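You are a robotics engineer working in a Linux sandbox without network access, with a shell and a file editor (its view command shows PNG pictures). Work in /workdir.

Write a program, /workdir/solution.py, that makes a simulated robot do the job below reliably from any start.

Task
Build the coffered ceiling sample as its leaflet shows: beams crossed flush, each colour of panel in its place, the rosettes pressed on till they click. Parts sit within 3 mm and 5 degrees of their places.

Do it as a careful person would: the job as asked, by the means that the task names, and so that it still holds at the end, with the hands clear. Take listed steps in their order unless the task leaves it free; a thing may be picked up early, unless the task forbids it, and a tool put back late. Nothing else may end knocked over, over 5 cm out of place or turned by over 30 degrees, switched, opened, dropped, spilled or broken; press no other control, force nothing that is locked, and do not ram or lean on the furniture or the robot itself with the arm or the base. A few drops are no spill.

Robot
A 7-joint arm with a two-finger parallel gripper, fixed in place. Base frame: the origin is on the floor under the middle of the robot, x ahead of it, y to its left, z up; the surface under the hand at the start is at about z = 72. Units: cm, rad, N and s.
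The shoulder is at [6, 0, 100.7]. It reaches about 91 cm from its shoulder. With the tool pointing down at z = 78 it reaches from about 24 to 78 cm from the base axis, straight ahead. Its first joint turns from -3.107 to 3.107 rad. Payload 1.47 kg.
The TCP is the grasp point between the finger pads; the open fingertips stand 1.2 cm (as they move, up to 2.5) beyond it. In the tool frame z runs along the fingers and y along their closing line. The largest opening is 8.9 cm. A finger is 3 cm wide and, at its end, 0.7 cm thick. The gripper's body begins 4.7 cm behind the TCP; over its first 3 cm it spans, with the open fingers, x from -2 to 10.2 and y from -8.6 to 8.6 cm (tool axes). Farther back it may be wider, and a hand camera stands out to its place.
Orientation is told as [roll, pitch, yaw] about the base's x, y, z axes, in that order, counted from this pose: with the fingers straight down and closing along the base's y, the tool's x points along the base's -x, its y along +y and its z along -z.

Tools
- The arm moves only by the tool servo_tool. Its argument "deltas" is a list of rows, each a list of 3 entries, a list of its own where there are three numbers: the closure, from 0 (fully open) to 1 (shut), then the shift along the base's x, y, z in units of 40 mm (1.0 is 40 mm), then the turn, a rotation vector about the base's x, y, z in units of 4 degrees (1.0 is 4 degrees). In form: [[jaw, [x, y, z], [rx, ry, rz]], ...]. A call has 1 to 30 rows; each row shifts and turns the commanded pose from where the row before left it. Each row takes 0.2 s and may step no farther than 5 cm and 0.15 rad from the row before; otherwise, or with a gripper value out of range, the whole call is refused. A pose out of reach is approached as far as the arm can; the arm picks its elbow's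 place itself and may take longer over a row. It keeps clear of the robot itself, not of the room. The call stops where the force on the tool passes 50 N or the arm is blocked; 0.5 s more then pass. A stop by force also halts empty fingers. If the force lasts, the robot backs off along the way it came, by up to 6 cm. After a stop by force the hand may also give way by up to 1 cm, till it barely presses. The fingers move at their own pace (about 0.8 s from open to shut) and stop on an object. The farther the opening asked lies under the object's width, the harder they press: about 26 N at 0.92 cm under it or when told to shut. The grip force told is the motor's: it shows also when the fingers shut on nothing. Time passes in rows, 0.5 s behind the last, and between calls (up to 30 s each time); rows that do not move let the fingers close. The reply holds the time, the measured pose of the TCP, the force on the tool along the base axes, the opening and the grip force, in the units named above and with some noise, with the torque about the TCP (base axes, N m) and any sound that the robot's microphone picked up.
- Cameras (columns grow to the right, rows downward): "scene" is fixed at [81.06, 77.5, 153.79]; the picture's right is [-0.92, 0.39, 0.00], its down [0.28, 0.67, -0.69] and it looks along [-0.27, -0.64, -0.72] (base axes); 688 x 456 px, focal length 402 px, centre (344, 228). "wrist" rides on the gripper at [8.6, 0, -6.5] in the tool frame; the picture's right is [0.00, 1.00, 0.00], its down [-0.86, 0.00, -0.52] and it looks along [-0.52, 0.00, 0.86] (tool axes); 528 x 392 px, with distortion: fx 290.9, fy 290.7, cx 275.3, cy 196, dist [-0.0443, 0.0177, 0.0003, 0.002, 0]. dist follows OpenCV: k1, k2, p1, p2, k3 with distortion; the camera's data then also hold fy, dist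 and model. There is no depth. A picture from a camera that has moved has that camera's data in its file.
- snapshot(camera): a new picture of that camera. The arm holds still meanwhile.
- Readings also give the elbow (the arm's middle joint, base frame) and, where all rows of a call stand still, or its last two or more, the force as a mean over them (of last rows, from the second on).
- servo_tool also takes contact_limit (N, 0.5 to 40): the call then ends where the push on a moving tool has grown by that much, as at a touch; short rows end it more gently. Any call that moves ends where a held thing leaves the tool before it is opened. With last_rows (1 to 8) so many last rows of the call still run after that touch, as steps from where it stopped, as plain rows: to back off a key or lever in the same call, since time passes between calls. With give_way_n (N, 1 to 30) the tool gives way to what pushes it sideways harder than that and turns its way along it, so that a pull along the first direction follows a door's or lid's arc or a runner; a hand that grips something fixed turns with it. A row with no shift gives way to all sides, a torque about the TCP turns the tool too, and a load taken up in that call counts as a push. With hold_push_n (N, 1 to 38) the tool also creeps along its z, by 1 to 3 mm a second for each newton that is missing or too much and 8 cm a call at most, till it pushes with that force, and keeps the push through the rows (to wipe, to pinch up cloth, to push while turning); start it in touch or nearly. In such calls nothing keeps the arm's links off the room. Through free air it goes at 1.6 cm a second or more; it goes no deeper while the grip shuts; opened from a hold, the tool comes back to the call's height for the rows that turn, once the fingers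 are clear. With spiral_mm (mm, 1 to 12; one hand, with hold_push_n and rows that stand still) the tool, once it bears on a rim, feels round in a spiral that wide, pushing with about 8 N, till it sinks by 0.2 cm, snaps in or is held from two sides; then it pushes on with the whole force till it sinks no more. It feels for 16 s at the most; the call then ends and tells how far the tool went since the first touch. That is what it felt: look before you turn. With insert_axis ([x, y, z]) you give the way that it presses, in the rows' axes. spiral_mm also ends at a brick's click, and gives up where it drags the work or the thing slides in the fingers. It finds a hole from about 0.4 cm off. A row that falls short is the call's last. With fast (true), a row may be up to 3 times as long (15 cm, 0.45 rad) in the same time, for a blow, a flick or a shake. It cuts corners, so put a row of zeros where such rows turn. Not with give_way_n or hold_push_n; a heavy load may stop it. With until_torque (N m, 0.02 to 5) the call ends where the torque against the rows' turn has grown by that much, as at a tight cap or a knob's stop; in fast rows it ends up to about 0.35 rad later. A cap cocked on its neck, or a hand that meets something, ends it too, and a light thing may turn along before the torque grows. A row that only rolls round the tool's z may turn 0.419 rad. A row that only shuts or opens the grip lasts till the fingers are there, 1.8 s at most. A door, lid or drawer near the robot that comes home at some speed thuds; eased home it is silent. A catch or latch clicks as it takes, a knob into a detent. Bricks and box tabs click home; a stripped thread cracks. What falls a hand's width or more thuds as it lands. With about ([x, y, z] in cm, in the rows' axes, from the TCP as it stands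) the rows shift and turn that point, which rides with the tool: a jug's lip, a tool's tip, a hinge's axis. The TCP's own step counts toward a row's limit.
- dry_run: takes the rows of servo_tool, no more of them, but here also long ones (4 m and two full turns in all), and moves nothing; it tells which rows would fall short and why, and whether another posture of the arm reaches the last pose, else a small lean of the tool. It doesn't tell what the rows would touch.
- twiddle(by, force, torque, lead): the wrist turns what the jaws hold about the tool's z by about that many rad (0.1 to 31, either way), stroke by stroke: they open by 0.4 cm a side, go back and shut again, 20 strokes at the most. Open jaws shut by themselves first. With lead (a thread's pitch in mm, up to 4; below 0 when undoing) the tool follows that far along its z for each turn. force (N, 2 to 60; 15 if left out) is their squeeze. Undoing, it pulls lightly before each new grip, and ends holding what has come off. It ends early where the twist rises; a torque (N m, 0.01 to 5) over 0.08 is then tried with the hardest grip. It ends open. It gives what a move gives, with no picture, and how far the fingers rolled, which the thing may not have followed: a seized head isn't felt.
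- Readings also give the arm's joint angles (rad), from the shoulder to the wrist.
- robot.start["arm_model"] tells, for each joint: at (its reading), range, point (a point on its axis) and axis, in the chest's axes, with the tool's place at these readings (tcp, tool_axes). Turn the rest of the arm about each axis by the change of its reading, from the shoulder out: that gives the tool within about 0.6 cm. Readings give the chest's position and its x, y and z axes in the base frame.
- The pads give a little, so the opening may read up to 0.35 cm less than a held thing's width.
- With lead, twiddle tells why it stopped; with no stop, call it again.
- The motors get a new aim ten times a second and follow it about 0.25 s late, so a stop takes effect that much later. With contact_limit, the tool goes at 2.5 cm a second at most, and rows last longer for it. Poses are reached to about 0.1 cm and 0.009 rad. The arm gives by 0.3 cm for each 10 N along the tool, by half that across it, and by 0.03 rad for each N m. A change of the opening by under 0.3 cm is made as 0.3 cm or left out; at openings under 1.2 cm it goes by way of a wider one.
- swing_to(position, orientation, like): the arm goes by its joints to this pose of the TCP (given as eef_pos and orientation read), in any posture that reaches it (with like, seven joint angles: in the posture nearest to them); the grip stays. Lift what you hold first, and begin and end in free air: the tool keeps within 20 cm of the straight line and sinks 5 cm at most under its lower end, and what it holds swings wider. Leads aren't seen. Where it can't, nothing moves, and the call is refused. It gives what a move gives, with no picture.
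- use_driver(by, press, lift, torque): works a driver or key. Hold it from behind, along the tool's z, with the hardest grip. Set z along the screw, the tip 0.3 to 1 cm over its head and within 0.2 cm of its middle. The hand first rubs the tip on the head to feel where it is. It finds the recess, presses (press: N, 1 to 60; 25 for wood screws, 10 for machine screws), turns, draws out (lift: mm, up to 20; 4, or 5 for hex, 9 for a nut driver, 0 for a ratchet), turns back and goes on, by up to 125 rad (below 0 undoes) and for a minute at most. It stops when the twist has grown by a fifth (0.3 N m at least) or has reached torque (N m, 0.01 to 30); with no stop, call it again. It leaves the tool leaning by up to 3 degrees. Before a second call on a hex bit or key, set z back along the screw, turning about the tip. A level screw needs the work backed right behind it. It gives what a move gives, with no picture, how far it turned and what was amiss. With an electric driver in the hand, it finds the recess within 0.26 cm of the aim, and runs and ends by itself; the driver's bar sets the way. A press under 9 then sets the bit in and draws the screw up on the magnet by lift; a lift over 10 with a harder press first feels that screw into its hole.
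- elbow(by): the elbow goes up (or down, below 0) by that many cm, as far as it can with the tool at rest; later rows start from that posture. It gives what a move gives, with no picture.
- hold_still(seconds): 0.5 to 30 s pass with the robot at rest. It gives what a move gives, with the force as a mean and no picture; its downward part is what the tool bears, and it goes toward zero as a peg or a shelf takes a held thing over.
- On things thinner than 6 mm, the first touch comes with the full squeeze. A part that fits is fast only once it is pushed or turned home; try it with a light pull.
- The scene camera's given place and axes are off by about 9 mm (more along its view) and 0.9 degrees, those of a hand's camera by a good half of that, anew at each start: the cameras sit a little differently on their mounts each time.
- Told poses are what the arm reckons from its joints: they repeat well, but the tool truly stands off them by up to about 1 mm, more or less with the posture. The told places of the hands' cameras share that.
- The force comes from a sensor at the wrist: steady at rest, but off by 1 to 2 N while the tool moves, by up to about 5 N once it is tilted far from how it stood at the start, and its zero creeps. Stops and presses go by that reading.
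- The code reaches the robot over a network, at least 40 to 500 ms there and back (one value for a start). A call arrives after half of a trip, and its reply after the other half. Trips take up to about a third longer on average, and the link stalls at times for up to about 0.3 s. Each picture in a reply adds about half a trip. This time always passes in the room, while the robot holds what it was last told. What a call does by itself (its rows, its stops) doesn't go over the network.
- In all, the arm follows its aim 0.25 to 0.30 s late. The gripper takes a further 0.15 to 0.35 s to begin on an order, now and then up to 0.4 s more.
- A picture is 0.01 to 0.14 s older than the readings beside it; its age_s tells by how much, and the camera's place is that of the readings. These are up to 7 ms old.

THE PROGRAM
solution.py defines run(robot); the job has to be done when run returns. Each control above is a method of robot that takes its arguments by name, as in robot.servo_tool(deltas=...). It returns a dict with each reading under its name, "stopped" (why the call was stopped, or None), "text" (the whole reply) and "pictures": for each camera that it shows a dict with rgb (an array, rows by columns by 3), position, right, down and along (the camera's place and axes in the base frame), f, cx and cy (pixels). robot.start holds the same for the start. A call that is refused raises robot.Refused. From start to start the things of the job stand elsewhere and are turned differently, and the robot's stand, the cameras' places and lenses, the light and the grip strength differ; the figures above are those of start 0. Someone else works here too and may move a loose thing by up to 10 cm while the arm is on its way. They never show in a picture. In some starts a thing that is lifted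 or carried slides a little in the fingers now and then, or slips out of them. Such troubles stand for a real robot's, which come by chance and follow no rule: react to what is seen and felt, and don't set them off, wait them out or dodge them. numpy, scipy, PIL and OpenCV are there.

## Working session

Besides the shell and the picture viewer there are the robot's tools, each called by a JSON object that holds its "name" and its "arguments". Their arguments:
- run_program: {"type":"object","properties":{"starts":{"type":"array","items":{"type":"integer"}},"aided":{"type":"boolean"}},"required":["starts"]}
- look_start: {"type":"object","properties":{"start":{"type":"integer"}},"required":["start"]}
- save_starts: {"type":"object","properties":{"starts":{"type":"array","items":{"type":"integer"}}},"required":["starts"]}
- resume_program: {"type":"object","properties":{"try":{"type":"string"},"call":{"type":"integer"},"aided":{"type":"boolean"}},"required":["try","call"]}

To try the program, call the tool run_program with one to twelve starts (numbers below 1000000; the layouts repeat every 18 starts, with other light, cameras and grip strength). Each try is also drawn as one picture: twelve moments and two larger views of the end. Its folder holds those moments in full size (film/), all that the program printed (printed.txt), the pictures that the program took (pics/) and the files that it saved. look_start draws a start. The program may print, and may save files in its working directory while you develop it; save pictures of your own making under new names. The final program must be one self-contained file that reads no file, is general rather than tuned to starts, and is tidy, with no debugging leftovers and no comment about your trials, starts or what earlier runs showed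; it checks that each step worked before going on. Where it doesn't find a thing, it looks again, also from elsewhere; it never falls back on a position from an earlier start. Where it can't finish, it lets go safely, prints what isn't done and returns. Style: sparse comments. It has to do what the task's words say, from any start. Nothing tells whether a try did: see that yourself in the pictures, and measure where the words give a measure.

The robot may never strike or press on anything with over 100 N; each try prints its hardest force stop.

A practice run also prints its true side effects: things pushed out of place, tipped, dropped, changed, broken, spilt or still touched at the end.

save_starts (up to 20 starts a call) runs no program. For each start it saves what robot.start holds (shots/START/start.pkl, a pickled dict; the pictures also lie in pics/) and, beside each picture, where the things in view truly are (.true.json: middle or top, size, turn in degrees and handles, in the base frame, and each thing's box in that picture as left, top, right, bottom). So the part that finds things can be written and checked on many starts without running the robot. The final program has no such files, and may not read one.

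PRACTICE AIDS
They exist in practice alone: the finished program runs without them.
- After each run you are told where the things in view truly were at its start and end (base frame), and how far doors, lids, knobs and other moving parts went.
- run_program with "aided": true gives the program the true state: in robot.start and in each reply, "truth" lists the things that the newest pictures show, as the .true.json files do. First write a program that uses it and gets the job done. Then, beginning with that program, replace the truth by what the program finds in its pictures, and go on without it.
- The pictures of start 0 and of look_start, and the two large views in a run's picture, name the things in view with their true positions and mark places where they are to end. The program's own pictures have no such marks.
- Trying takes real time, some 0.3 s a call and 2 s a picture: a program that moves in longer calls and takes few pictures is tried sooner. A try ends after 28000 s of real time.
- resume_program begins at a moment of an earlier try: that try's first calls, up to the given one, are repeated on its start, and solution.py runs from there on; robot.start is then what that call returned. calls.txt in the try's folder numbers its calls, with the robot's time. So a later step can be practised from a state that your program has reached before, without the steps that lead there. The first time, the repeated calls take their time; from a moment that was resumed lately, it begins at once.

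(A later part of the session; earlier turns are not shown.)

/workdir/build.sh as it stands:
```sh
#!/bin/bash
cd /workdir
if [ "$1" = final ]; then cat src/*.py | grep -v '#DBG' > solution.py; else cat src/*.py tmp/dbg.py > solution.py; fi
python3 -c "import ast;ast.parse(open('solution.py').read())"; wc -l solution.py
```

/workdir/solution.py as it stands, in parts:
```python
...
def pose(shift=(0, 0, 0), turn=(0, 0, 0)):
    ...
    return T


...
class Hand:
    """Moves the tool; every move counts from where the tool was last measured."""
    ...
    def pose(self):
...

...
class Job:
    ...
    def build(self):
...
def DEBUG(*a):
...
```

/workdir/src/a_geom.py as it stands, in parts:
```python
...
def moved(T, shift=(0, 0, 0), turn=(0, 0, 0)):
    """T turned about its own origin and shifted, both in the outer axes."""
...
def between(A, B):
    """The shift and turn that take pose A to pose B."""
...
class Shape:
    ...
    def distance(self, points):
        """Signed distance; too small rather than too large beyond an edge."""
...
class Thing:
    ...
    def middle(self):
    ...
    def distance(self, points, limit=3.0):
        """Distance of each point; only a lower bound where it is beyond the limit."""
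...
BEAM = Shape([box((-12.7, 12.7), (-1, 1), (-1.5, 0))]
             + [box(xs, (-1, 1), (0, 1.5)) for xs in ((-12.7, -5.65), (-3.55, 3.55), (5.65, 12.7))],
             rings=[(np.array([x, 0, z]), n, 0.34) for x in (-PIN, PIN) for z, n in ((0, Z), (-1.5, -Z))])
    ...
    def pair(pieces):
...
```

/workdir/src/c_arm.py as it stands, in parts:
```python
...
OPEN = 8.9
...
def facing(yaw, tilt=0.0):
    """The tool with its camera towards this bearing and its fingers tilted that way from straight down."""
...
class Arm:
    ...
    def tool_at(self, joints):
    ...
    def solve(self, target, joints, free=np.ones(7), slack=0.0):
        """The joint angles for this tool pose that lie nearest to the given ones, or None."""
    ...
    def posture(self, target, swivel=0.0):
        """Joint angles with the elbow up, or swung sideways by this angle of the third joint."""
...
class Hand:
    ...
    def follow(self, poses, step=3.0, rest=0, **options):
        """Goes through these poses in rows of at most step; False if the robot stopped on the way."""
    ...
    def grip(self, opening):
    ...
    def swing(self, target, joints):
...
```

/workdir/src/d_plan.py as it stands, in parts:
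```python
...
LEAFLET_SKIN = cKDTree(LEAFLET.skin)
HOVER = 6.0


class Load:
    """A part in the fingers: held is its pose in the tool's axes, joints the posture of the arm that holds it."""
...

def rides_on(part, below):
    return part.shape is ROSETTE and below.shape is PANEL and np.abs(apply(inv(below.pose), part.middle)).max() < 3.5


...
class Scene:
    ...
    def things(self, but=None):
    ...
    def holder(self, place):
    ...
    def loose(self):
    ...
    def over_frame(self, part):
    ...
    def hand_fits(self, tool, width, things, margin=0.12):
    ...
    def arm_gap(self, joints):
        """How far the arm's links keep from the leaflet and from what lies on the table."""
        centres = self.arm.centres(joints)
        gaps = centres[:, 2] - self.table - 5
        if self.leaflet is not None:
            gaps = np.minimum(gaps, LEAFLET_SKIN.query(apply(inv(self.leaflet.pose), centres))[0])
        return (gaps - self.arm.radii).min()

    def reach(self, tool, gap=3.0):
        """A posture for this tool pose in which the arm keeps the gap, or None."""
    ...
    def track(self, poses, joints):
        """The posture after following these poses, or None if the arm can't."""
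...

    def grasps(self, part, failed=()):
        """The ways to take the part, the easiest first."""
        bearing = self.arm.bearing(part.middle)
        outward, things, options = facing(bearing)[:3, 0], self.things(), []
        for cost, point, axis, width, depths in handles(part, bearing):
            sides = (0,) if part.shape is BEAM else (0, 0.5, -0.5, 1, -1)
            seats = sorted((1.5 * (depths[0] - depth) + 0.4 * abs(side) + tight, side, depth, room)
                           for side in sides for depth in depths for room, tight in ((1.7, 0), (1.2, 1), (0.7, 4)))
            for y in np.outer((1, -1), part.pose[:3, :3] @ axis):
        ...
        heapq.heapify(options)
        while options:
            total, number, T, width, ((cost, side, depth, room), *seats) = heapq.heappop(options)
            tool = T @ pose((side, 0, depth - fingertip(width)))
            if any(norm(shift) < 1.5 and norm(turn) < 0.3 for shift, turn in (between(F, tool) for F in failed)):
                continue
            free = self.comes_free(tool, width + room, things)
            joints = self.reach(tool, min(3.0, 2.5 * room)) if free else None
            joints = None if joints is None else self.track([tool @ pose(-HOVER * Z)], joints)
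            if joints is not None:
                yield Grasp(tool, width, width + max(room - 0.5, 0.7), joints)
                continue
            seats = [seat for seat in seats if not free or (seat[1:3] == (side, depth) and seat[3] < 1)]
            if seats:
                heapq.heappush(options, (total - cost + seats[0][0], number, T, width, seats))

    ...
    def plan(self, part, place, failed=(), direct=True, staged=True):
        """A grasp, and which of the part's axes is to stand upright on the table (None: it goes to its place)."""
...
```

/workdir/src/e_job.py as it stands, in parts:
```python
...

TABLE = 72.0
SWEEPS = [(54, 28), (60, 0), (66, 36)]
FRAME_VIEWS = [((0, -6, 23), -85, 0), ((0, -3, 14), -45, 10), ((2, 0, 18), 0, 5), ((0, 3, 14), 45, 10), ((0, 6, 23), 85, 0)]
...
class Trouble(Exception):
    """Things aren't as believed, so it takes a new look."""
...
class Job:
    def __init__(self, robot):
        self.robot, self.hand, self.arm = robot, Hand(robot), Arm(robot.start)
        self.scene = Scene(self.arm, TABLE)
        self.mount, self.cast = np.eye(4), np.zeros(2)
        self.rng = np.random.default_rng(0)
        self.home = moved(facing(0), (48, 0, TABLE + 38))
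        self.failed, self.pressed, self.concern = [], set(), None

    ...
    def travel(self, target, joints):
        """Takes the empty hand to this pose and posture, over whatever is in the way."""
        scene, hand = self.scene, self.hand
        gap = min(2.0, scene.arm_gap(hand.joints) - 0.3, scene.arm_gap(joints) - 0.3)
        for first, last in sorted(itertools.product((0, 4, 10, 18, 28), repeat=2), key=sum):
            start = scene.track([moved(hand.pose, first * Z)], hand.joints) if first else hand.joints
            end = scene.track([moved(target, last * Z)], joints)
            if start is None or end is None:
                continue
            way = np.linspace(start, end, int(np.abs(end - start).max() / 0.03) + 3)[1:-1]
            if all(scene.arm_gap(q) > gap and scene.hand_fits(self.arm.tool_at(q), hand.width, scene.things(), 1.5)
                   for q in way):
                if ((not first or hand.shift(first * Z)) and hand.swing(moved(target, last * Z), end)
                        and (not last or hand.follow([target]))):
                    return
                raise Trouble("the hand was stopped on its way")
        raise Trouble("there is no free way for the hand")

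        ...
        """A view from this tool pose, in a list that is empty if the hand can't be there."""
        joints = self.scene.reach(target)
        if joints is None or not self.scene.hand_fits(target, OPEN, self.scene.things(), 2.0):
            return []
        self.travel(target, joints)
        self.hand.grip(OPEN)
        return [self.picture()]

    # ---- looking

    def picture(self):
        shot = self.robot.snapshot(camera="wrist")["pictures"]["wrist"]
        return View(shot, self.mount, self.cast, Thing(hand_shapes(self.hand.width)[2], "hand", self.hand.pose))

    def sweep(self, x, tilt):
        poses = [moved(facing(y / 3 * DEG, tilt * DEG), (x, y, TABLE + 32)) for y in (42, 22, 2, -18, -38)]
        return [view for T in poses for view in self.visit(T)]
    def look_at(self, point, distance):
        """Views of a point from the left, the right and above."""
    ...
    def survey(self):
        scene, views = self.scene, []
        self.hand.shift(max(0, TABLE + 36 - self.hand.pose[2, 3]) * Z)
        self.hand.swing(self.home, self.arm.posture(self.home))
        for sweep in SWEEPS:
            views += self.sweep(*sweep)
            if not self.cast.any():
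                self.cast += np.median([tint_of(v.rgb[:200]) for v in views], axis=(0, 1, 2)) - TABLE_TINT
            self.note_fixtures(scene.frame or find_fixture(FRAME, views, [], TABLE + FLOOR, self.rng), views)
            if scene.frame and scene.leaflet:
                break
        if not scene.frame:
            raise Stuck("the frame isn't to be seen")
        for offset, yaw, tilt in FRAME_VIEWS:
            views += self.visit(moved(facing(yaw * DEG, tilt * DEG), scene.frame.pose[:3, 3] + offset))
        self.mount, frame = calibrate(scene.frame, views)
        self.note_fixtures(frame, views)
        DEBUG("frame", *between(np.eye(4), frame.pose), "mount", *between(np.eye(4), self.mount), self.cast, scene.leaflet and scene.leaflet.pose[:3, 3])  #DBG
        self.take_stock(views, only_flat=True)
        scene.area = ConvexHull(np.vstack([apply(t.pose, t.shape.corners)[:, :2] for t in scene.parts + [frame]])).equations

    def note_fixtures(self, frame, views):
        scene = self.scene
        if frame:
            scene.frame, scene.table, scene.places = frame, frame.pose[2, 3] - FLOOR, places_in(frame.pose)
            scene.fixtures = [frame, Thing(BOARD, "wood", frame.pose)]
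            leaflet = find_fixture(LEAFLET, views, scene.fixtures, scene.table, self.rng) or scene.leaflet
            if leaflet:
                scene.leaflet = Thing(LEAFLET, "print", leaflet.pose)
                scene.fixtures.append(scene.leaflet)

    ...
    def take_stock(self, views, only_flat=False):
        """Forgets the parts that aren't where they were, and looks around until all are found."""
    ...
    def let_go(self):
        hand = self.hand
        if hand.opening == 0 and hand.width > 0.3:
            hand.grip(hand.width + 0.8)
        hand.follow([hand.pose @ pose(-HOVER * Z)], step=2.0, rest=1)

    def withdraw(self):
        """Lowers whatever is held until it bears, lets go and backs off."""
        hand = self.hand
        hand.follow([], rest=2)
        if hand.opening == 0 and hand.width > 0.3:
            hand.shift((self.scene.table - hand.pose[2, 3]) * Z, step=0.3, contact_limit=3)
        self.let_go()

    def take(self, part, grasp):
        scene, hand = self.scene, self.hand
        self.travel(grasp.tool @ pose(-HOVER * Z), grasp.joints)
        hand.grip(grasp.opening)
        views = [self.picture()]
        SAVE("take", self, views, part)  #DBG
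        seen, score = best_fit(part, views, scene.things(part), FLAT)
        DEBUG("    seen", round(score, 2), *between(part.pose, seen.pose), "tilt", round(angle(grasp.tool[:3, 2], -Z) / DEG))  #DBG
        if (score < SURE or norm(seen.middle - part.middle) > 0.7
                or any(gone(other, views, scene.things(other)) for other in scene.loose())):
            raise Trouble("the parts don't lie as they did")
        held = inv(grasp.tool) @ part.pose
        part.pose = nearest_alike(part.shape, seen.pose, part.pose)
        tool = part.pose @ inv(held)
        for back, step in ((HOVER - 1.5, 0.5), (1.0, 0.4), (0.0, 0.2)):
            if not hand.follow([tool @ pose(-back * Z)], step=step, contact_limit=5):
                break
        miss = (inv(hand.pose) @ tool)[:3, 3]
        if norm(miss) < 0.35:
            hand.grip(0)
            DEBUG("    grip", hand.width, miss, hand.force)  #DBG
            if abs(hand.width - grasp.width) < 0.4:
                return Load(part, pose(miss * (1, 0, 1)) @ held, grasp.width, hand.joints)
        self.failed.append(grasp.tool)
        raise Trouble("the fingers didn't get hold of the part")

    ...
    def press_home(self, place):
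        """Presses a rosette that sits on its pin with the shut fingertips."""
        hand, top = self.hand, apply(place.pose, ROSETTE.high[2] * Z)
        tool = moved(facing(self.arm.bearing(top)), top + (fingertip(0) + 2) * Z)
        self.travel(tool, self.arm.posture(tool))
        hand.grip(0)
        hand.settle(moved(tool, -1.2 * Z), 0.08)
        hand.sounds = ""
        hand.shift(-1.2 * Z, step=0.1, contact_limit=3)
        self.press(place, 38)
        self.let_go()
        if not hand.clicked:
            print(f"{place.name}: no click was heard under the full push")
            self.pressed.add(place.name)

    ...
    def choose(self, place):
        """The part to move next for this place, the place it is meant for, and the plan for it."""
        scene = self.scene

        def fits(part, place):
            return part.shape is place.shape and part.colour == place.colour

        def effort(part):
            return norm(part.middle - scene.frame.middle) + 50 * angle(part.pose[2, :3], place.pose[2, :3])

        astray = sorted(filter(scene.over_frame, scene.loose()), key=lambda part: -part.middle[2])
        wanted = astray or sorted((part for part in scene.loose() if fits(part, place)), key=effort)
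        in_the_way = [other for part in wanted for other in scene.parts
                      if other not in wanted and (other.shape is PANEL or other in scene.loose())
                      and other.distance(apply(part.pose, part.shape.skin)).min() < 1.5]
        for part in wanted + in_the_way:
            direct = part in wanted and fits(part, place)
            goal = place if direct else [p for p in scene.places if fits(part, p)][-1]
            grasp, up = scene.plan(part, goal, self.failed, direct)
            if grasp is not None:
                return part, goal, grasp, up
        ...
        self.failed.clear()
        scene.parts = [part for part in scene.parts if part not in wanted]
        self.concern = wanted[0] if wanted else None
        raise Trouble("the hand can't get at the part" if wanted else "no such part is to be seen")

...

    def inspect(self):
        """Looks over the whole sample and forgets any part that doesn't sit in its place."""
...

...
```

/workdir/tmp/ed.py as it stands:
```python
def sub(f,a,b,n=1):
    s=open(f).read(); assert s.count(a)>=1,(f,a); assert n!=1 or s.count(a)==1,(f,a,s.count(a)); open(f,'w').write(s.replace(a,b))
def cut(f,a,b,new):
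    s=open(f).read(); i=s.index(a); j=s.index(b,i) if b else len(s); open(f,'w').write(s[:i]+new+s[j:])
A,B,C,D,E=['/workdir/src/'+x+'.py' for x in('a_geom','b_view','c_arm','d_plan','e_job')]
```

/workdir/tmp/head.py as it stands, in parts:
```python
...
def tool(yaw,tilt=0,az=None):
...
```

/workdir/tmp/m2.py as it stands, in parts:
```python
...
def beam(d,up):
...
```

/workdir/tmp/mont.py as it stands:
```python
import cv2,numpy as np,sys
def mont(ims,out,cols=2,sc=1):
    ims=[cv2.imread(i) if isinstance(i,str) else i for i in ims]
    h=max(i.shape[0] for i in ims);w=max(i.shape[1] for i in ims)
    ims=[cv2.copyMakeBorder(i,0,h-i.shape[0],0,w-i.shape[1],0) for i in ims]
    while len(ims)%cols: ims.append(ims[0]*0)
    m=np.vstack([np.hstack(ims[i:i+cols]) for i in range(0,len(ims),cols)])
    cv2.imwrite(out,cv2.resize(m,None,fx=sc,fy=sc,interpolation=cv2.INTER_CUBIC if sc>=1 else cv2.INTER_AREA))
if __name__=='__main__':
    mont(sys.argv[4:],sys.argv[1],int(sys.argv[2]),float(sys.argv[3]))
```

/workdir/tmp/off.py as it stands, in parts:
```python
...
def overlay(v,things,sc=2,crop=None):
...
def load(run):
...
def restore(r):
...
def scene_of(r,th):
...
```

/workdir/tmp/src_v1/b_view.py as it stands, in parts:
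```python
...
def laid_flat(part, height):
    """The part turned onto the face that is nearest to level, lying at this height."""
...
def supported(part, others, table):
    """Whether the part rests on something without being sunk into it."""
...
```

```bash
cd /workdir; tmp/log.sh '022_*' | cut -c1-170; ls runs/022_start23 runs/022_start23/film
```

```text
== 022_start10
   57.997 4.989 74.089] leaflet [41.143 29.894 72.295
upper beam (+0, -5) t=134.7
   down 0 [0.006 0.02 1.461] [0.6 0. 0.1] True
   down 0.1 [ 0.066 0.02 -0.029] [0.3 0. 0.1] True
upper beam (+0, +5) t=172.3
   down 0 [-0.003 0.046 1.456] [ 0.1 -0.1 0.3] True
   down 0.1 [ 0.027 0.036 -0.034] [ 0.3 0. -0.6] True
white panel (-9, +9) t=430.5
   ! 444.3 [37.23, -4.68, 82.59] 0.0 ['stopped in row 5: the held thing left the tool']
   white panel (-9, +9): the part slipped out of the fingers
   seated white panel (+9, -9) 0.0 [ 0. -0.002 0. ] [ 0. -0. 0.001]
   seed white [37.688 -3.236 74.944] 12020 0.78 0.0 [36.461 -3.507 70.326] [ 0.93 -0.311 0.197]
white panel (-9, +9) from [37.324 -4.647 73.9 ] [-0. 0. 1.] up None 457.6
white panel (+9, -9) t=494.4
   ! 508.3 [67.26, -12.46, 82.59] 0.0 ['stopped in row 6: the held thing left the tool']
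   white panel (+9, -9): the part slipped out of the fingers
   seed white [ 66.656 -17.476 72.398] 8295 0.81 0.81 [ 67.238 -18.204 73.988] [ 0.006 -0.005 1. ]
white panel (+9, -9) from [ 67.239 -18.209 73.966] [-0. 0. 1.] up None 522.1
rosette (+5, -5) t=669.1
   held [0.691 0.776] [ 0.124 -0.009 -0.31 ] [ 0. -0.29 -0.004] SLID
rosette (+5, +5) t=765.2
   held [0.753 0.867] [ 0.009 0.046 -0.172] [-0. -0.332 0.02 ] SLID
rosette (+5, +5) t=789.8
   The ceiling sample is built.
== 022_start11
   57.981 5.096 73.972] leaflet [40.579 41.289 72.253
upper beam (+0, -5) t=140.3
   down felt [ 0.011 -0.068 2.189] [1.2 1.1 0.5] True
   down 0 [ 0.041 -0.008 1.469] [0.5 0.4 0.3] True
   down 0.1 [ 0.061 -0.018 -0.011] [ 0.6 0.6 -0.6] True
blue panel (-9, +0) t=337.3
   held [0.707 0.806] [-0.118 -0.018 0.185] [-0.007 -0.01 -0.003] SLID
rosette (+5, +5) t=716.8
   The ceiling sample is built.
== 022_start12
   57.961 5.015 73.978] leaflet [40.409 40.682 72.428
upper beam (+0, -5) t=149.3
   down felt [ 0.031 -0.011 0.046] [0.3 0. 1.3] True
upper beam (+0, +5) t=195.8
   down 0 [0.029 0.002 1.408] [ 0.3 -0.1 -0.8] True
   down 0.1 [0.059 0.002 0.018] [-0.2 0.1 1.5] True
blue panel (+9, +0) t=315.8
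   blue panel (+9, +0): the fingers didn't get hold of the part
   seated blue panel (+9, +0) 0.0 [-0.171 -0.314 -0.002] [-0.002 0.002 -0.009]
   seed blue [ 40.368 -25.034 74.752] 6566 0.76 0.0 [ 41.06 -25.634 71.467] [-0.881 0.366 -0.299]
blue panel (+9, +0) from [ 40.326 -26.568 73.744] [-0. -0. 1.] up None 344.6
white panel (-9, +9) t=533.4
   held [0.556 0.788] [-0.15 0.033 0.682] [ 0.008 -0.016 -0. ] SLID
rosette (+5, +5) t=850.4
   The ceiling sample is built.
== 022_start13
   58.054 5.115 74.036] leaflet [40.77 41.292 72.565
lower beam (+5, +0) t=40.8
   down felt [-0.142 -0.035 -0.014] [ 0.3 -0.2 0.3] True
lower beam (-5, +0) t=110.6
   down felt [-0.13 0.036 0.015] [-0.5 0.4 0.2] True
upper beam (+0, -5) t=151.8
   down 0 [-0. -0.033 1.514] [-0.3 0.6 0.4] True
   down 0.1 [ 0.02 0.007 -0.006] [-0.5 0.4 -0.2] True
upper beam (+0, +5) t=193.3
   down 0 [-0.017 -0.003 1.495] [0.1 0.3 0.1] True
   down 0.1 [0.033 0.027 0.005] [0.1 0.3 0.3] True
blue panel (+9, +0) t=304.1
   down felt [-0.007 0.08 0.026] [0.2 0.2 0.6] True
rosette (+5, -5) t=610.5
   rosette (+5, -5): the fingers didn't get hold of the part
   seated rosette (+5, -5) 0.0 [0. 0. 0.] [0. 0. 0.]
   seated rosette (-5, +5) 0.0 [0. 0. 0.] [0. 0. 0.]
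   seated rosette (+5, +5) 0.0 [0. 0. 0.] [0. 0. 0.]
   seed gold [51.702 43.955 73.084] 261 0.73 0.61 [51.823 44.001 73.412] [-0.034 0.981 -0.19 ]
rosette (+5, -5) from [51.812 43.84 72.82 ] [ 0. -0. 1.] up None 638.8
rosette (+5, +5) t=741.3
   held [0.701 0.836] [-0.129 -0.057 0.081] [-0. -0.41 -0.056] SLID
rosette (+5, +5) t=766.3
   The ceiling sample is built.
== 022_start14
   57.985 5.042 73.972] leaflet [40.632 41.219 72.285
upper beam (+0, +5) t=205.8
   down 0 [0.046 0.07 1.498] [-0.2 0.3 0.2] True
   down 0.1 [0.086 0.03 0.028] [0.3 0.2 0.1] True
white panel (+9, +9) t=481.7
   held [0.779 0.859] [-0.039 -0.007 0.113] [-0.005 -0.015 0.005] SLID
rosette (-5, +5) t=768.1
   held [0.745 0.831] [ 0.03 -0.024 -0.137] [ 0.001 -0.282 -0.016] SLID
rosette (+5, +5) t=877.6
   The ceiling sample is built.
== 022_start23
   57.991 5.072 73.972] leaflet [41.001 39.795 72.396
upper beam (+0, -5) t=141.5
   down 0 [ 0.029 -0.021 1.484] [-0.4 -0.3 0.6] True
   down 0.1 [-0.011 -0.031 1.494] [ 0.2 -0.2 1.6] True
   down 0.14 [ 0.069 -0.021 0.014] [0.1 0.1 0.6] True
rosette (+5, +5) t=744.9
   The ceiling sample is built.
runs/022_start23:
calls.txt
film
film.png
log.txt
pics
printed.txt
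saved.pkl
solution.py

runs/022_start23/film:
00_0s.png
01_23s.png
02_76s.png
03_105s.png
04_138s.png
05_197s.png
06_250s.png
07_348s.png
08_435s.png
09_536s.png
10_735s.png
11_790s.png
```

```bash
cd /workdir && cat > tmp/inject.py <<'E'

_follow = Hand.follow
_P = {'beam': PB, 'panel': PP, 'rosette': PR}
_state = {}
def _faulty(self, poses, step=3.0, rest=0, **options):
    if 'rng' not in _state:
        _state['rng'] = np.random.default_rng(int(abs(np.asarray(self.robot.start['pictures']['scene']['rgb']).sum()))); _state['last'] = -1e9
    rng = _state['rng']
    if self.opening == 0 and self.width > 1 and len(poses) > 3 and rest == 1 and self.reading['time_s'] > _state['last'] + 130:
        kind = 'panel' if self.width < 1.8 else 'beam' if self.width < 2.2 else 'rosette'
        if self.width < 2.7 and rng.random() < _P[kind]:
            k = int(rng.integers(0, len(poses))); _state['last'] = self.reading['time_s']
            if k: _follow(self, poses[:k])
            self.opening = self.width + 0.5; _follow(self, poses[k:k + 3], rest=1); self.opening = 0; _follow(self, [], rest=3)
            DEBUG('      ! INJECT', kind, k, len(poses), self.pose[:3, 3])
            return False
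    return _follow(self, poses, step, rest, **options)
Hand.follow = _faulty
import builtins as _b
def print(*a):
    DEBUG(*a)
    if str(a[0]).startswith(('Giving', 'The ceil')): _b.print(str(a[0])[:150])
E
cat > inj.sh <<'E'
#!/bin/bash
cd /workdir; ./build.sh; sed "s/PB/$1/;s/PP/$2/;s/PR/$3/" tmp/inject.py >> solution.py
if [ -n "$4" ]; then cat >> solution.py <<F
_undone = Job.undone
Job.undone = lambda self: [p for p in _undone(self) if any(p is q for q in self.scene.places[:$4])]
Job.inspect = lambda self: None
F
fi
E
chmod +x inj.sh; ./inj.sh 0.8 0 0 4
```

```text
1477 solution.py
```

{"name": "run_program", "arguments": {"starts": [15,16,17,0], "aided": true}}

```text
start 15: the program ran to its end; ended at 336 s after 173 calls; force stops 0; side effects: none; picture: runs/023_start15/film.png
truly, at the start (base frame, cm): ceiling beam middle [58.4, 24.4, 73.5], turned 179.0 degrees; ceiling beam middle [57.1, 29.3, 73.5], turned -180.0 degrees; ceiling beam middle [60.3, 36.2, 73.5], turned -176.0 degrees; ceiling beam middle [58.0, 40.9, 73.5], turned -180.0 degrees; coffer panel middle [68.8, -15.5, 73.8], turned 87.0 degrees; coffer panel middle [80.1, -20.7, 73.8], turned 116.0 degrees; coffer panel middle [77.8, -37.3, 73.8], turned 85.0 degrees; coffer panel middle [58.9, -15.1, 73.8], turned 90.0 degrees; coffer panel middle [58.0, -25.1, 73.8], turned 90.0 degrees; coffer panel middle [61.7, -34.9, 73.8], turned 104.0 degrees; coffer panel middle [35.6, -10.4, 73.8], turned 109.0 degrees; coffer panel middle [46.1, -26.0, 73.8], turned 108.0 degrees; coffer panel middle [47.6, -39.0, 73.8], turned 81.0 degrees; rosette middle [68.3, 45.9, 72.8], turned 58.0 degrees; rosette middle [63.5, 46.3, 72.8], turned 86.0 degrees; rosette middle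 [58.4, 46.0, 72.8], turned 65.0 degrees
truly, at the end (base frame, cm): ceiling beam middle [62.6, 5.0, 75.5], turned -90.0 degrees; ceiling beam middle [53.4, 5.0, 75.5], turned -90.0 degrees; ceiling beam middle [58.0, 0.4, 75.5], turned -180.0 degrees; ceiling beam middle [58.0, 9.6, 75.5], turned 180.0 degrees; coffer panel middle [68.8, -15.5, 73.8], turned 87.0 degrees; coffer panel middle [80.1, -20.7, 73.8], turned 116.0 degrees; coffer panel middle [77.8, -37.3, 73.8], turned 85.0 degrees; coffer panel middle [58.9, -15.1, 73.8], turned 90.0 degrees; coffer panel middle [58.0, -25.1, 73.8], turned 90.0 degrees; coffer panel middle [61.7, -34.9, 73.8], turned 104.0 degrees; coffer panel middle [35.6, -10.4, 73.8], turned 109.0 degrees; coffer panel middle [46.1, -26.0, 73.8], turned 108.0 degrees; coffer panel middle [47.6, -39.0, 73.8], turned 81.0 degrees; rosette middle [68.3, 45.9, 72.8], turned 58.0 degrees; rosette middle [63.5, 46.3, 72.8], turned 86.0 degrees; rosette middle [58.4, 46.0, 72.8], turned 65.0 degrees
The ceiling sample is built.

start 16: the program ran to its end; ended at 443 s after 206 calls; force stops 0; side effects: none; picture: runs/023_start16/film.png
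truly, at the start (base frame, cm): 
truly, at the end (base frame, cm): 
The ceiling sample is built.

start 17: the program ran to its end; ended at 1102 s after 444 calls; force stops 0; side effects: none; picture: runs/023_start17/film.png
truly, at the start (base frame, cm): 
truly, at the end (base frame, cm): 
Giving up, as the lower beam (-5, +0) keeps failing. Not done:

start 0: the program ran to its end; ended at 394 s after 205 calls; force stops 0; side effects: none; picture: runs/023_start0/film.png
truly, at the start (base frame, cm): 
truly, at the end (base frame, cm): 
Giving up, as the lower beam (+5, +0) keeps failing. Not done:
```

```bash
cd /workdir && for s in 15 16 17 0; do tmp/log.sh 023_start$s | grep -v 'down 0\|seated.* 0.0 ' | cut -c1-130 | head -24; done; cd tmp; python3 mont.py a.png 2 1 $(ls ../runs/023_start17/film/11*) $(ls ../runs/023_start0/film/11*)
```

```text
== 023_start15
   57.994 4.962 74.014] leaflet [40.759 37.724 72.359
lower beam (+5, +0) t=49.5
   ! INJECT beam 7 16 [61.01 12.2 83.3 ]
   lower beam (+5, +0): the part slipped out of the fingers
   seed brown [68.933 17.736 79.885] 7807 0.0 0.85 [61.477 12.799 77.367] [-0.135 -0.186 0.973]
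lower beam (+5, +0) from [61.477 12.799 77.367] [-0.135 -0.186 0.973] up None 104.1
upper beam (+0, -5) t=193.4
upper beam (+0, +5) t=242.3
   ! INJECT beam 2 13 [58. 28.84 79.29]
   upper beam (+0, +5): the part slipped out of the fingers
   seed brown [62.703 32.4 76.086] 7505 0.84 0.85 [58.256 32.996 73.51 ] [ 0.002 0.011 -1. ]
upper beam (+0, +5) from [58.26 32.999 73.502] [-0. -0. -1.] up None 279.2
   The ceiling sample is built.
== 023_start16
   58.055 5.101 74.076] leaflet [41.042 39.627 72.256
lower beam (+5, +0) t=44.1
   ! INJECT beam 8 16 [62.1 10.9 83.79]
   lower beam (+5, +0): the part slipped out of the fingers
   seed brown [64.579 20.15 78.618] 9113 0.0 0.81 [59.469 12.071 77.05 ] [-0.146 0.986 0.083]
lower beam (+5, +0) from [59.469 12.071 77.05 ] [-0.146 0.986 0.083] up [-1. 0. 0.] 94.6
lower beam (+5, +0) t=182.8
   ! 197.8 [65.14, 31.65, 76.58] 3.2 ['the forearm leant on something, up to 16 N']
   ! 200.8 [65.72, 31.89, 76.75] 3.2 ['the forearm leant on something, up to 44 N', 'hardest press of base, trunk or arm so far: 4
   lower beam (+5, +0): the fingers didn't get hold of the part
   ! 201.9 [65.73, 31.89, 76.75] 3.2 ['the forearm leant on something, up to 5 N', 'hardest press of base, trunk or arm so far: 44
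   ! 203.4 [65.54, 31.72, 82.63] 3.2 ['the forearm leant on something, up to 5 N', 'hardest press of base, trunk or arm so far: 44
   ! 206.4 [65.56, 31.76, 100.51] 3.2 ['hardest press of base, trunk or arm so far: 44 N']
   ! 209.8 [62.59, 36.79, 96.43] 3.2 ['hardest press of base, trunk or arm so far: 44 N']
   ! 211.7 [62.59, 36.79, 96.42] 8.88 ['hardest press of base, trunk or arm so far: 44 N']
   ! 214.1 [66.47, 33.04, 96.87] 8.88 ['hardest press of base, trunk or arm so far: 44 N']
   ! 215.2 [66.48, 33.02, 96.82] 8.88 ['hardest press of base, trunk or arm so far: 44 N']
   ! 216.7 [66.47, 33.01, 100.79] 8.88 ['hardest press of base, trunk or arm so far: 44 N']
   ! 219.2 [53.19, 31.53, 98.6] 8.88 ['hardest press of base, trunk or arm so far: 44 N']
   ! 220.2 [53.34, 31.65, 94.73] 8.88 ['hardest press of base, trunk or arm so far: 44 N']
   ! 221.3 [53.32, 31.66, 94.74] 8.88 ['hardest press of base, trunk or arm so far: 44 N']
   seed brown [65.552 31.616 72.743] 8175 0.88 0.88 [63.36 31.361 73.607] [-0.001 0.007 1. ]
lower beam (+5, +0) from [63.361 31.366 73.605] [-0. 0. 1.] up None 221.3
== 023_start17
   58.08 5.09 73.986] leaflet [40.639 41.257 72.115
lower beam (+5, +0) t=41.7
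   ! INJECT beam 7 16 [63.83 12.58 82.83]
   lower beam (+5, +0): the part slipped out of the fingers
   seed brown [66.763 14.788 78.368] 7874 0.0 0.83 [64.404 13.793 77.483] [0.151 0.145 0.978]
lower beam (+5, +0) from [64.404 13.793 77.483] [0.151 0.145 0.978] up None 88.6
   ! 105.4 [64.48, 13.56, 83.46] 0.0 ['stopped in row 4: the held thing left the tool']
   lower beam (+5, +0): the part slipped out of the fingers
   seed brown [63.901 13.245 78.596] 8012 0.0 0.85 [64.3 13.911 77.457] [0.152 0.121 0.981]
lower beam (+5, +0) from [64.3 13.911 77.457] [0.152 0.121 0.981] up None 118.3
   lower beam (+5, +0): the part can't be set down as planned
   seed brown [67.146 15.579 75.506] 8079 0.0 0.86 [64.268 13.92 77.466] [0.152 0.12 0.981]
lower beam (+5, +0) from [64.268 13.92 77.466] [0.152 0.12 0.981] up None 149.3
   down felt [-0.102 -0.062 -0.02 ] [-0.5 0. 1.2] True
lower beam (-5, +0) t=193.1
   ! INJECT beam 13 16 [53.84 5.11 82.62]
   lower beam (-5, +0): the hand was stopped on its way
   seed brown [57.879 16.379 78.547] 11287 0.0 0.81 [56.915 7.838 76.653] [-0.133 -0.991 -0.013]
lower beam (-5, +0) from [56.915 7.838 76.653] [-0.133 -0.991 -0.013] up [-1. 0. 0.] 227.9
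lower beam (-5, +0) t=272.9
   lower beam (-5, +0): there is no free way for the hand
   seed brown [67.319 28.331 78.589] 12787 0.0 0.83 [66.784 39.939 75.973] [0.002 1. 0.012]
lower beam (-5, +0) from [66.784 39.939 75.973] [0.002 1. 0.012] up [-1. 0. 0.] 317.7
== 023_start0
   57.95 5.048 74.014] leaflet [40.591 41.216 72.321
lower beam (+5, +0) t=50.0
   ! INJECT beam 12 16 [62.17 6.15 83.21]
   lower beam (+5, +0): the part slipped out of the fingers
   seed brown [59.718 10.178 79.756] 10080 0.0 0.83 [58.898 8.125 76.696] [ 0.131 -0.991 0.024]
lower beam (+5, +0) from [58.898 8.125 76.696] [ 0.131 -0.991 0.024] up [ 1. -0. -0.] 103.2
lower beam (+5, +0) t=153.7
   lower beam (+5, +0): there is no free way for the hand
   seed brown [47.473 30.724 72.99 ] 7912 0.89 0.89 [59.112 30.838 73.464] [0.002 0.003 1. ]
lower beam (+5, +0) from [59.111 30.842 73.471] [0. 0. 1.] up None 177.6
   lower beam (+5, +0): there is no free way for the hand
   seed brown [63.824 31.438 73.148] 7946 0.9 0.89 [59.103 30.847 73.468] [-0.002 -0.004 1. ]
lower beam (+5, +0) from [59.101 30.85 73.469] [0. 0. 1.] up None 200.6
   lower beam (+5, +0): there is no free way for the hand
   seed brown [52.219 31.136 76.33 ] 7901 0.89 0.89 [59.106 30.85 73.447] [-0.001 -0.001 1. ]
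lower beam (+5, +0) from [59.105 30.853 73.456] [-0. -0. 1.] up None 223.7
   lower beam (+5, +0): there is no free way for the hand
   seed brown [60.089 30.699 72.312] 7877 0.87 0.87 [59.104 30.842 73.45 ] [-0.002 0.001 1. ]
lower beam (+5, +0) from [59.103 30.842 73.453] [ 0. -0. 1.] up None 247.3
   lower beam (+5, +0): there is no free way for the hand
   seed brown [51.079 30.56 74.176] 8034 0.89 0.89 [59.09 30.849 73.474] [-0.001 -0.003 1. ]
lower beam (+5, +0) from [59.089 30.852 73.479] [0. 0. 1.] up None 271.0
   lower beam (+5, +0): there is no free way for the hand
```

View /workdir/tmp/a.png

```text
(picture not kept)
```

```bash
cd /workdir && for s in 16 17 0; do echo == $s; grep -m1 -A12 'up \[ *-\?1\. ' runs/023_start$s/log.txt | tr -s ' ' | cut -c1-150; done; cat > tmp/t21.py <<'E'
from off import *
out=[]
for s in(16,17,0):
    r=[r for r in load(f'023_start{s}') if r['tag']=='rest'][0]
    vs,p,o=restore(r); out.append(overlay(vs[0],[p],1))
mont(out,'a.png',3,.8)
E
cd tmp; python3 t21.py; ls ../runs/023_start16/film
```

```text
== 16
lower beam (+5, +0) from [59.469 12.071 77.05 ] [-0.146 0.986 0.083] up [-1. 0. 0.] 94.6
 seen 0.92 [-0.006 0.003 0. ] [ 0. -0. -0.001] tilt 11
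 grip 3.0 [-0.066 -0.03 -0.018] [ 0.1 -0.1 0.5]
 held [0.888 0.891] [ 0.086 -0.039 -0.013] [ 0.001 0.002 -0.001] | [ 0.076 -0.039 -0.012] [ 0.002 0.002 -0.001] 
 rests 0.9 [62.027 23.97 84.837] [-1. 0. -0.]
lower beam (+5, +0) from [63.371 31.369 73.614] [-0. -0. 1.] up None 182.8
 seen 0.9 [ 0.009 -0.014 -0.015] [0. 0. 0.] tilt 0
 ! 197.8 [65.14, 31.65, 76.58] 3.2 ['the forearm leant on something, up to 16 N']
 ! 200.8 [65.72, 31.89, 76.75] 3.2 ['the forearm leant on something, up to 44 N', 'hardest press of base, trunk or arm so far: 44 N', 'stopped in row 
lower beam (+5, +0): the fingers didn't get hold of the part
 ! 201.9 [65.73, 31.89, 76.75] 3.2 ['the forearm leant on something, up to 5 N', 'hardest press of base, trunk or arm so far: 44 N']
 ! 203.4 [65.54, 31.72, 82.63] 3.2 ['the forearm leant on something, up to 5 N', 'hardest press of base, trunk or arm so far: 44 N']
 ! 206.4 [65.56, 31.76, 100.51] 3.2 ['hardest press of base, trunk or arm so far: 44 N']
== 17
lower beam (-5, +0) from [56.915 7.838 76.653] [-0.133 -0.991 -0.013] up [-1. 0. 0.] 227.9
 seen 0.86 [-0.069 -0.009 -0.017] [ 0. -0. 0.001] tilt 10
 grip 3.0 [ 0.013 -0.025 0.027] [-0.4 0.1 0.8]
 held [0.897 0.9 ] [ 0.025 -0.032 0.038] [-0.003 0.002 0.003] | [ 0.013 -0.03 0.055] [-0.009 0.002 0.004] 
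 rests 0.89 [55.973 26.109 84.727] [-1. -0. 0.]
lower beam (-5, +0) from [55.973 26.109 84.727] [-1. -0. 0.] up [0. 0. 1.] 272.9
lower beam (-5, +0): there is no free way for the hand
 seed brown [69.601 29.259 75.062] 12467 0.0 0.0 [70.04 34.692 66.255] [-0.89 -0.185 0.416]
 seed brown [69.379 28.166 76.608] 6573 0.0 0.0 [69.68 35.165 66.34 ] [0.873 0.257 0.414]
 seed brown [65.605 41.175 78.722] 6345 0.0 0.0 [66.668 49.593 68.6 ] [-0.679 0.711 0.183]
 seed brown [64.947 42.526 77.663] 5842 0.0 0.0 [66.429 49.353 68.174] [-0.75 -0.202 0.63 ]
 seed brown [68.594 29.578 77.488] 5621 0.0 0.0 [69.292 34.84 67.029] [0.864 0.338 0.374]
 seed brown [65.712 41.327 76.659] 5102 0.0 0.0 [66.784 49.161 68.117] [-0.751 -0.051 -0.659]
== 0
lower beam (+5, +0) from [58.898 8.125 76.696] [ 0.131 -0.991 0.024] up [ 1. -0. -0.] 103.2
 seen 0.85 [ 0.025 -0.011 0.009] [-0. 0. 0.001] tilt 10
 grip 3.0 [-0.09 0.028 -0.087] [-0.2 0. 0.7]
 held [0.799 0.803] [ 0.053 -0.045 0.043] [ 0.002 0.002 -0.002] | [ 0.024 -0.049 0.069] [ 0.005 0.001 -0.003] 
 rests 0.85 [58.001 23.99 84.746] [ 1. -0. -0.]
lower beam (+5, +0) from [59.087 30.853 73.533] [ 0. -0. 1.] up None 153.7
lower beam (+5, +0): there is no free way for the hand
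 seed brown [47.473 30.724 72.99 ] 7912 0.89 0.89 [59.112 30.838 73.464] [0.002 0.003 1. ]
lower beam (+5, +0) from [59.111 30.842 73.471] [0. 0. 1.] up None 177.6
lower beam (+5, +0): there is no free way for the hand
 seed brown [63.824 31.438 73.148] 7946 0.9 0.89 [59.103 30.847 73.468] [-0.002 -0.004 1. ]
lower beam (+5, +0) from [59.101 30.85 73.469] [0. 0. 1.] up None 200.6
lower beam (+5, +0): there is no free way for the hand
00_0s.png
01_20s.png
02_37s.png
03_70s.png
04_88s.png
05_136s.png
06_190s.png
07_227s.png
08_273s.png
09_322s.png
10_382s.png
11_443s.png
```

View /workdir/tmp/a.png

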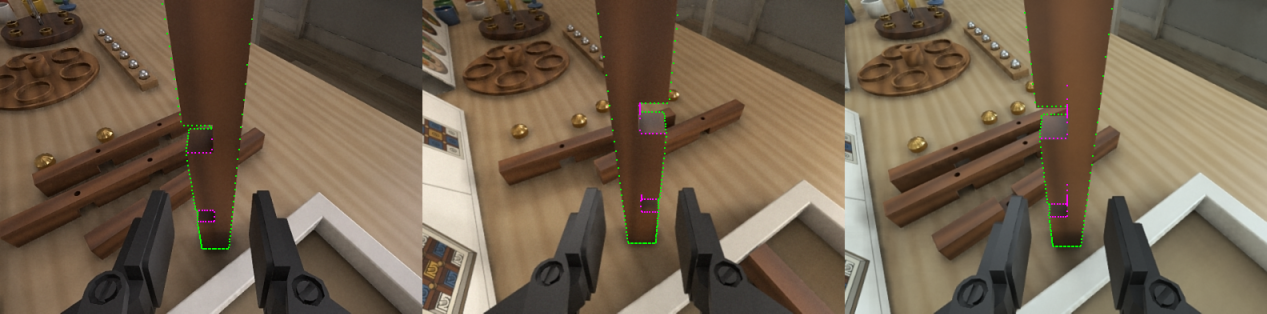

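```bash
cd /workdir/tmp && cat > t22.py <<'E'
from off import *
for s in(16,17,0):
    r=[r for r in load(f'023_start{s}') if r['tag']=='rest'][0]
    vs,p,o=restore(r); sc=scene_of(r,o+[p]); p.pose=laid_flat(p,sc.table).pose; pl=next(x for x in sc.places if not sc.holder(x))
    t=time.time(); g,up=sc.plan(p,pl); H=r['views'][0][1]; q0=r['joints']; T=g.tool@pose(-HOVER*Z)
    print(s,round(time.time()-t),'hand',H[:3,3],H[:3,2],q0,'\n   goal',T[:3,3],T[:3,2],g.joints,up, sc.arm_gap(q0),sc.arm_gap(g.joints))
    for k in (4,10,18,28):
        a=sc.arm.solve(moved(H,k*Z),q0,slack=.08); b=sc.arm.solve(moved(T,k*Z),g.joints,slack=.08)
        print('  ',k,a,b)
E
python3 t22.py
```

```text
16 6 hand [57.95 18.48 88.67] [ 0.566  0.759 -0.321] [-0.257  0.253  0.37   2.346  2.044  0.843 -2.674] 
   goal [56.39  28.12  87.305] [ 0.755 -0.559 -0.342] [ 0.931  0.559 -0.061  1.901 -1.363  1.245  2.416] [0. 0. 1.] 10.866585419476609 4.235626275139964
   4 [-0.263  0.141  0.383  2.358  1.992  0.825 -2.547] [ 0.932  0.476 -0.058  1.912 -1.344  1.265  2.343]
   10 [-0.276 -0.009  0.399  2.354  1.896  0.808 -2.345] [ 0.933  0.366 -0.054  1.904 -1.314  1.299  2.226]
   18 [-0.301 -0.165  0.411  2.305  1.743  0.813 -2.071] [ 0.936  0.254 -0.048  1.848 -1.276  1.355  2.061]
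   28 [-0.298 -0.275  0.373  2.175  1.538  0.849 -1.752] [ 0.937  0.175 -0.036  1.702 -1.239  1.437  1.849]
17 6 hand [52.33 20.08 86.92] [ 0.509  0.806 -0.304] [-0.08   0.192  0.194  2.501  2.061  0.979 -2.744] 
   goal [60.493 23.194 91.041] [-0.542  0.345 -0.766] [0.181 1.013 0.04  0.736 0.459 1.893 0.812] [0. 0. 1.] 10.32114111285239 13.470480255670651
   4 [-0.079  0.066  0.203  2.517  2.012  0.944 -2.62 ] None
   10 [-0.079 -0.103  0.214  2.519  1.92   0.901 -2.419] None
   18 [-0.084 -0.279  0.218  2.475  1.766  0.873 -2.141] None
   28 [-0.061 -0.404  0.18   2.349  1.553  0.875 -1.813] None
0 6 hand [54.08 18.39 86.95] [ 0.55   0.777 -0.306] [-0.182  0.215  0.267  2.468  2.072  0.948 -2.745] 
   goal [52.307 28.039 89.466] [ 0.741 -0.521 -0.423] [ 0.956  0.394 -0.041  2.037 -1.292  1.208  2.371] [ 0. -0.  1.] 11.293569844929008 3.3380942316458517
   4 [-0.183  0.089  0.279  2.487  2.027  0.918 -2.622] [ 0.957  0.314 -0.037  2.035 -1.264  1.237  2.289]
   10 [-0.187 -0.079  0.293  2.489  1.937  0.883 -2.419] [ 0.959  0.212 -0.031  2.008 -1.225  1.287  2.163]
   18 [-0.201 -0.255  0.301  2.447  1.786  0.867 -2.139] [ 0.96   0.115 -0.02   1.923 -1.181  1.364  1.993]
   28 [-0.18  -0.381  0.256  2.323  1.576  0.877 -1.813] [ 0.952  0.06   0.005  1.742 -1.145  1.473  1.781]
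```

```bash
cd /workdir/tmp && python3 - <<'E_'
from ed import *
sub(D,'''        """How far the arm's links keep from the leaflet and from what lies on the table."""''','''        """How far the arm's links keep from the leaflet and from what lies or stands on the table."""''')
sub(D,'''        return (gaps - self.arm.radii).min()
''','''        for beam in filter(stands_up, self.parts):
            gaps = np.minimum(gaps, beam.distance(centres))
        return (gaps - self.arm.radii).min()
''')
sub(D,'''def rides_on(''','''def stands_up(part):
    return part.shape is BEAM and abs(part.pose[2, 0]) > 0.4


def rides_on(''')
sub(D,'''    def grasps(self''','''    def exits(self, tool, joints, width):
        """Straight ways out of a tool pose, back and up: their length, last pose and posture."""
        for back, lift in itertools.product((0, 8), (0, 4, 10, 18, 28)):
            shift = lift * Z - back * tool[:3, 2]
            line = [moved(tool, t * shift) for t in np.linspace(0, 1, int(norm(shift) / 2) + 1)[1:]]
            end = self.track(line, joints)
            if end is not None and all(self.hand_fits(T, width, self.things()) for T in line):
                yield back + lift, moved(tool, shift), end

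    def swings_free(self, start, end, width):
        gap = min(2.0, self.arm_gap(start) - 0.3, self.arm_gap(end) - 0.3)
        way = np.linspace(start, end, int(np.abs(end - start).max() / 0.03) + 3)[1:-1]
        return all(self.arm_gap(joints) > gap and self.hand_fits(self.arm.tool_at(joints), width, self.things(), 1.5)
                   for joints in np.vstack([way[::5], way]))

    def passage(self, start, goal, width):
        """Stations (pose, posture) for the empty hand: straight to the first, by the joints to the last, straight on."""
        ends = sorted(itertools.product(self.exits(*start, width), self.exits(*goal, width)),
                      key=lambda pair: pair[0][0] + pair[1][0])
        hubs = ([(T, self.arm.posture(T))] for T in HUBS)
        for hub in itertools.chain([[]], hubs):
            for first, last in ends:
                stations = [first[1:], *hub, last[1:]]
                if all(self.swings_free(a[1], b[1], width) for a, b in zip(stations, stations[1:])):
                    return stations
        return []

    def grasps(self''')
sub(D,"HOVER = 6.0\n","HOVER = 6.0\nTABLE = 72.0\nHUBS = [moved(facing(0), (x, y, TABLE + z)) for x, y, z in ((48, 0, 38), (42, -15, 46))]\n")
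sub(D,"self.track([tool @ pose(-HOVER * Z)], joints)","self.track([moved(tool, 2 * Z), tool @ pose(-HOVER * Z)], joints)")
sub(E,"TABLE = 72.0\n","")
sub(E,"        self.home = moved(facing(0), (48, 0, TABLE + 38))\n","")
sub(E,"self.hand.swing(self.home, self.arm.posture(self.home))","self.hand.swing(HUBS[0], self.arm.posture(HUBS[0]))")
cut(E,"        scene, hand = self.scene, self.hand\n        gap = min","    # ---- looking",'''        hand = self.hand

        def straight(T):
            return norm(between(hand.pose, T)[0]) < 1 or hand.follow([T])

        stations = self.scene.passage((hand.pose, hand.joints), (target, joints), hand.width)
        return (bool(stations) and straight(stations[0][0]) and all(hand.swing(*station) for station in stations[1:])
                and straight(target))

    def visit(self, target):
        """A view from this tool pose, in a list that is empty if the hand can't get there."""
        scene = self.scene
        joints = scene.reach(target)
        if joints is None or not (scene.hand_fits(target, OPEN, scene.things(), 2.0) and self.travel(target, joints)):
            return []
        self.hand.grip(OPEN)
        return [self.picture()]

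''')
sub(E,'''over whatever is in the way."""''','''round whatever is in the way; False if it can't."""''')
sub(E,'''        self.travel(grasp.tool @ pose(-HOVER * Z), grasp.joints)
''','''        if not self.travel(grasp.tool @ pose(-HOVER * Z), grasp.joints):
            self.failed.append(grasp.tool)
            raise Trouble("the hand didn't get to the part")
''')
sub(E,'''        self.travel(tool, self.arm.posture(tool))
''','''        if not self.travel(tool, self.arm.posture(tool)):
            raise Trouble("the hand didn't get to the part")
''')
sub(E,'''        astray = sorted(filter(scene.over_frame, scene.loose()), key=lambda part: -part.middle[2])
''','''        astray = sorted((part for part in scene.loose() if scene.over_frame(part) or stands_up(part)),
                        key=lambda part: -part.middle[2])
''')
sub(E,'''            hand.shift((self.scene.table - hand.pose[2, 3]) * Z, step=0.3, contact_limit=3)
        self.let_go()
''','''            hand.shift((self.scene.table - hand.pose[2, 3]) * Z, step=0.3, contact_limit=3)
        elif self.scene.hand_fits(hand.pose, hand.width, self.scene.things(), 1.5):
            return
        self.let_go()
''')
cut(E,"        scene = self.scene\n        self.withdraw()","    def inspect",'''        scene, concern = self.scene, self.concern or self.scene.frame
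        self.withdraw()
        others = [part for part in scene.parts if part is not concern]
        if not supported(concern, scene.things(concern), scene.table):
            scene.parts = others
        views = self.look_at(np.r_[concern.middle[:2], scene.table + 2], 32)
        scene.parts = others
        self.take_stock(views)

''')
sub(E,"        scene.parts = [part for part in scene.parts if part not in wanted]\n","")
E_
cat > t22.py <<'E'
from off import *
for s in(16,17,0):
    r=[r for r in load(f'023_start{s}') if r['tag']=='rest'][0]
    vs,p,o=restore(r); sc=scene_of(r,o+[p]); p.pose=laid_flat(p,sc.table).pose; pl=next(x for x in sc.places if not sc.holder(x))
    t=time.time(); g,up=sc.plan(p,pl); H=r['views'][0][1]; q0=r['joints']; T=g.tool@pose(-HOVER*Z); t1=time.time()
    st=sc.passage((H,q0),(T,g.joints),3.8)
    print(s,round(t1-t),round(time.time()-t1),'goal',T[:3,3],T[:3,2],[k[0][:3,3].round(0) for k in st])
E
python3 t22.py; cd ..; ./inj.sh 0.8 0 0 4
```

```text
Still running in the background as job /tmp/bash_jobs.1000/3fa9570ee8a4 (pid 4395).
```

```bash
J=/tmp/bash_jobs.1000/3fa9570ee8a4; cat $J/stdout $J/stderr $J/rc; ps aux | grep t22 | head -3
```

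```text
agent     4527  0.0  0.0   4320  2676 ?        S    10:18   0:00 grep t22cat: /tmp/bash_jobs.1000/3fa9570ee8a4/rc: No such file or directory
```

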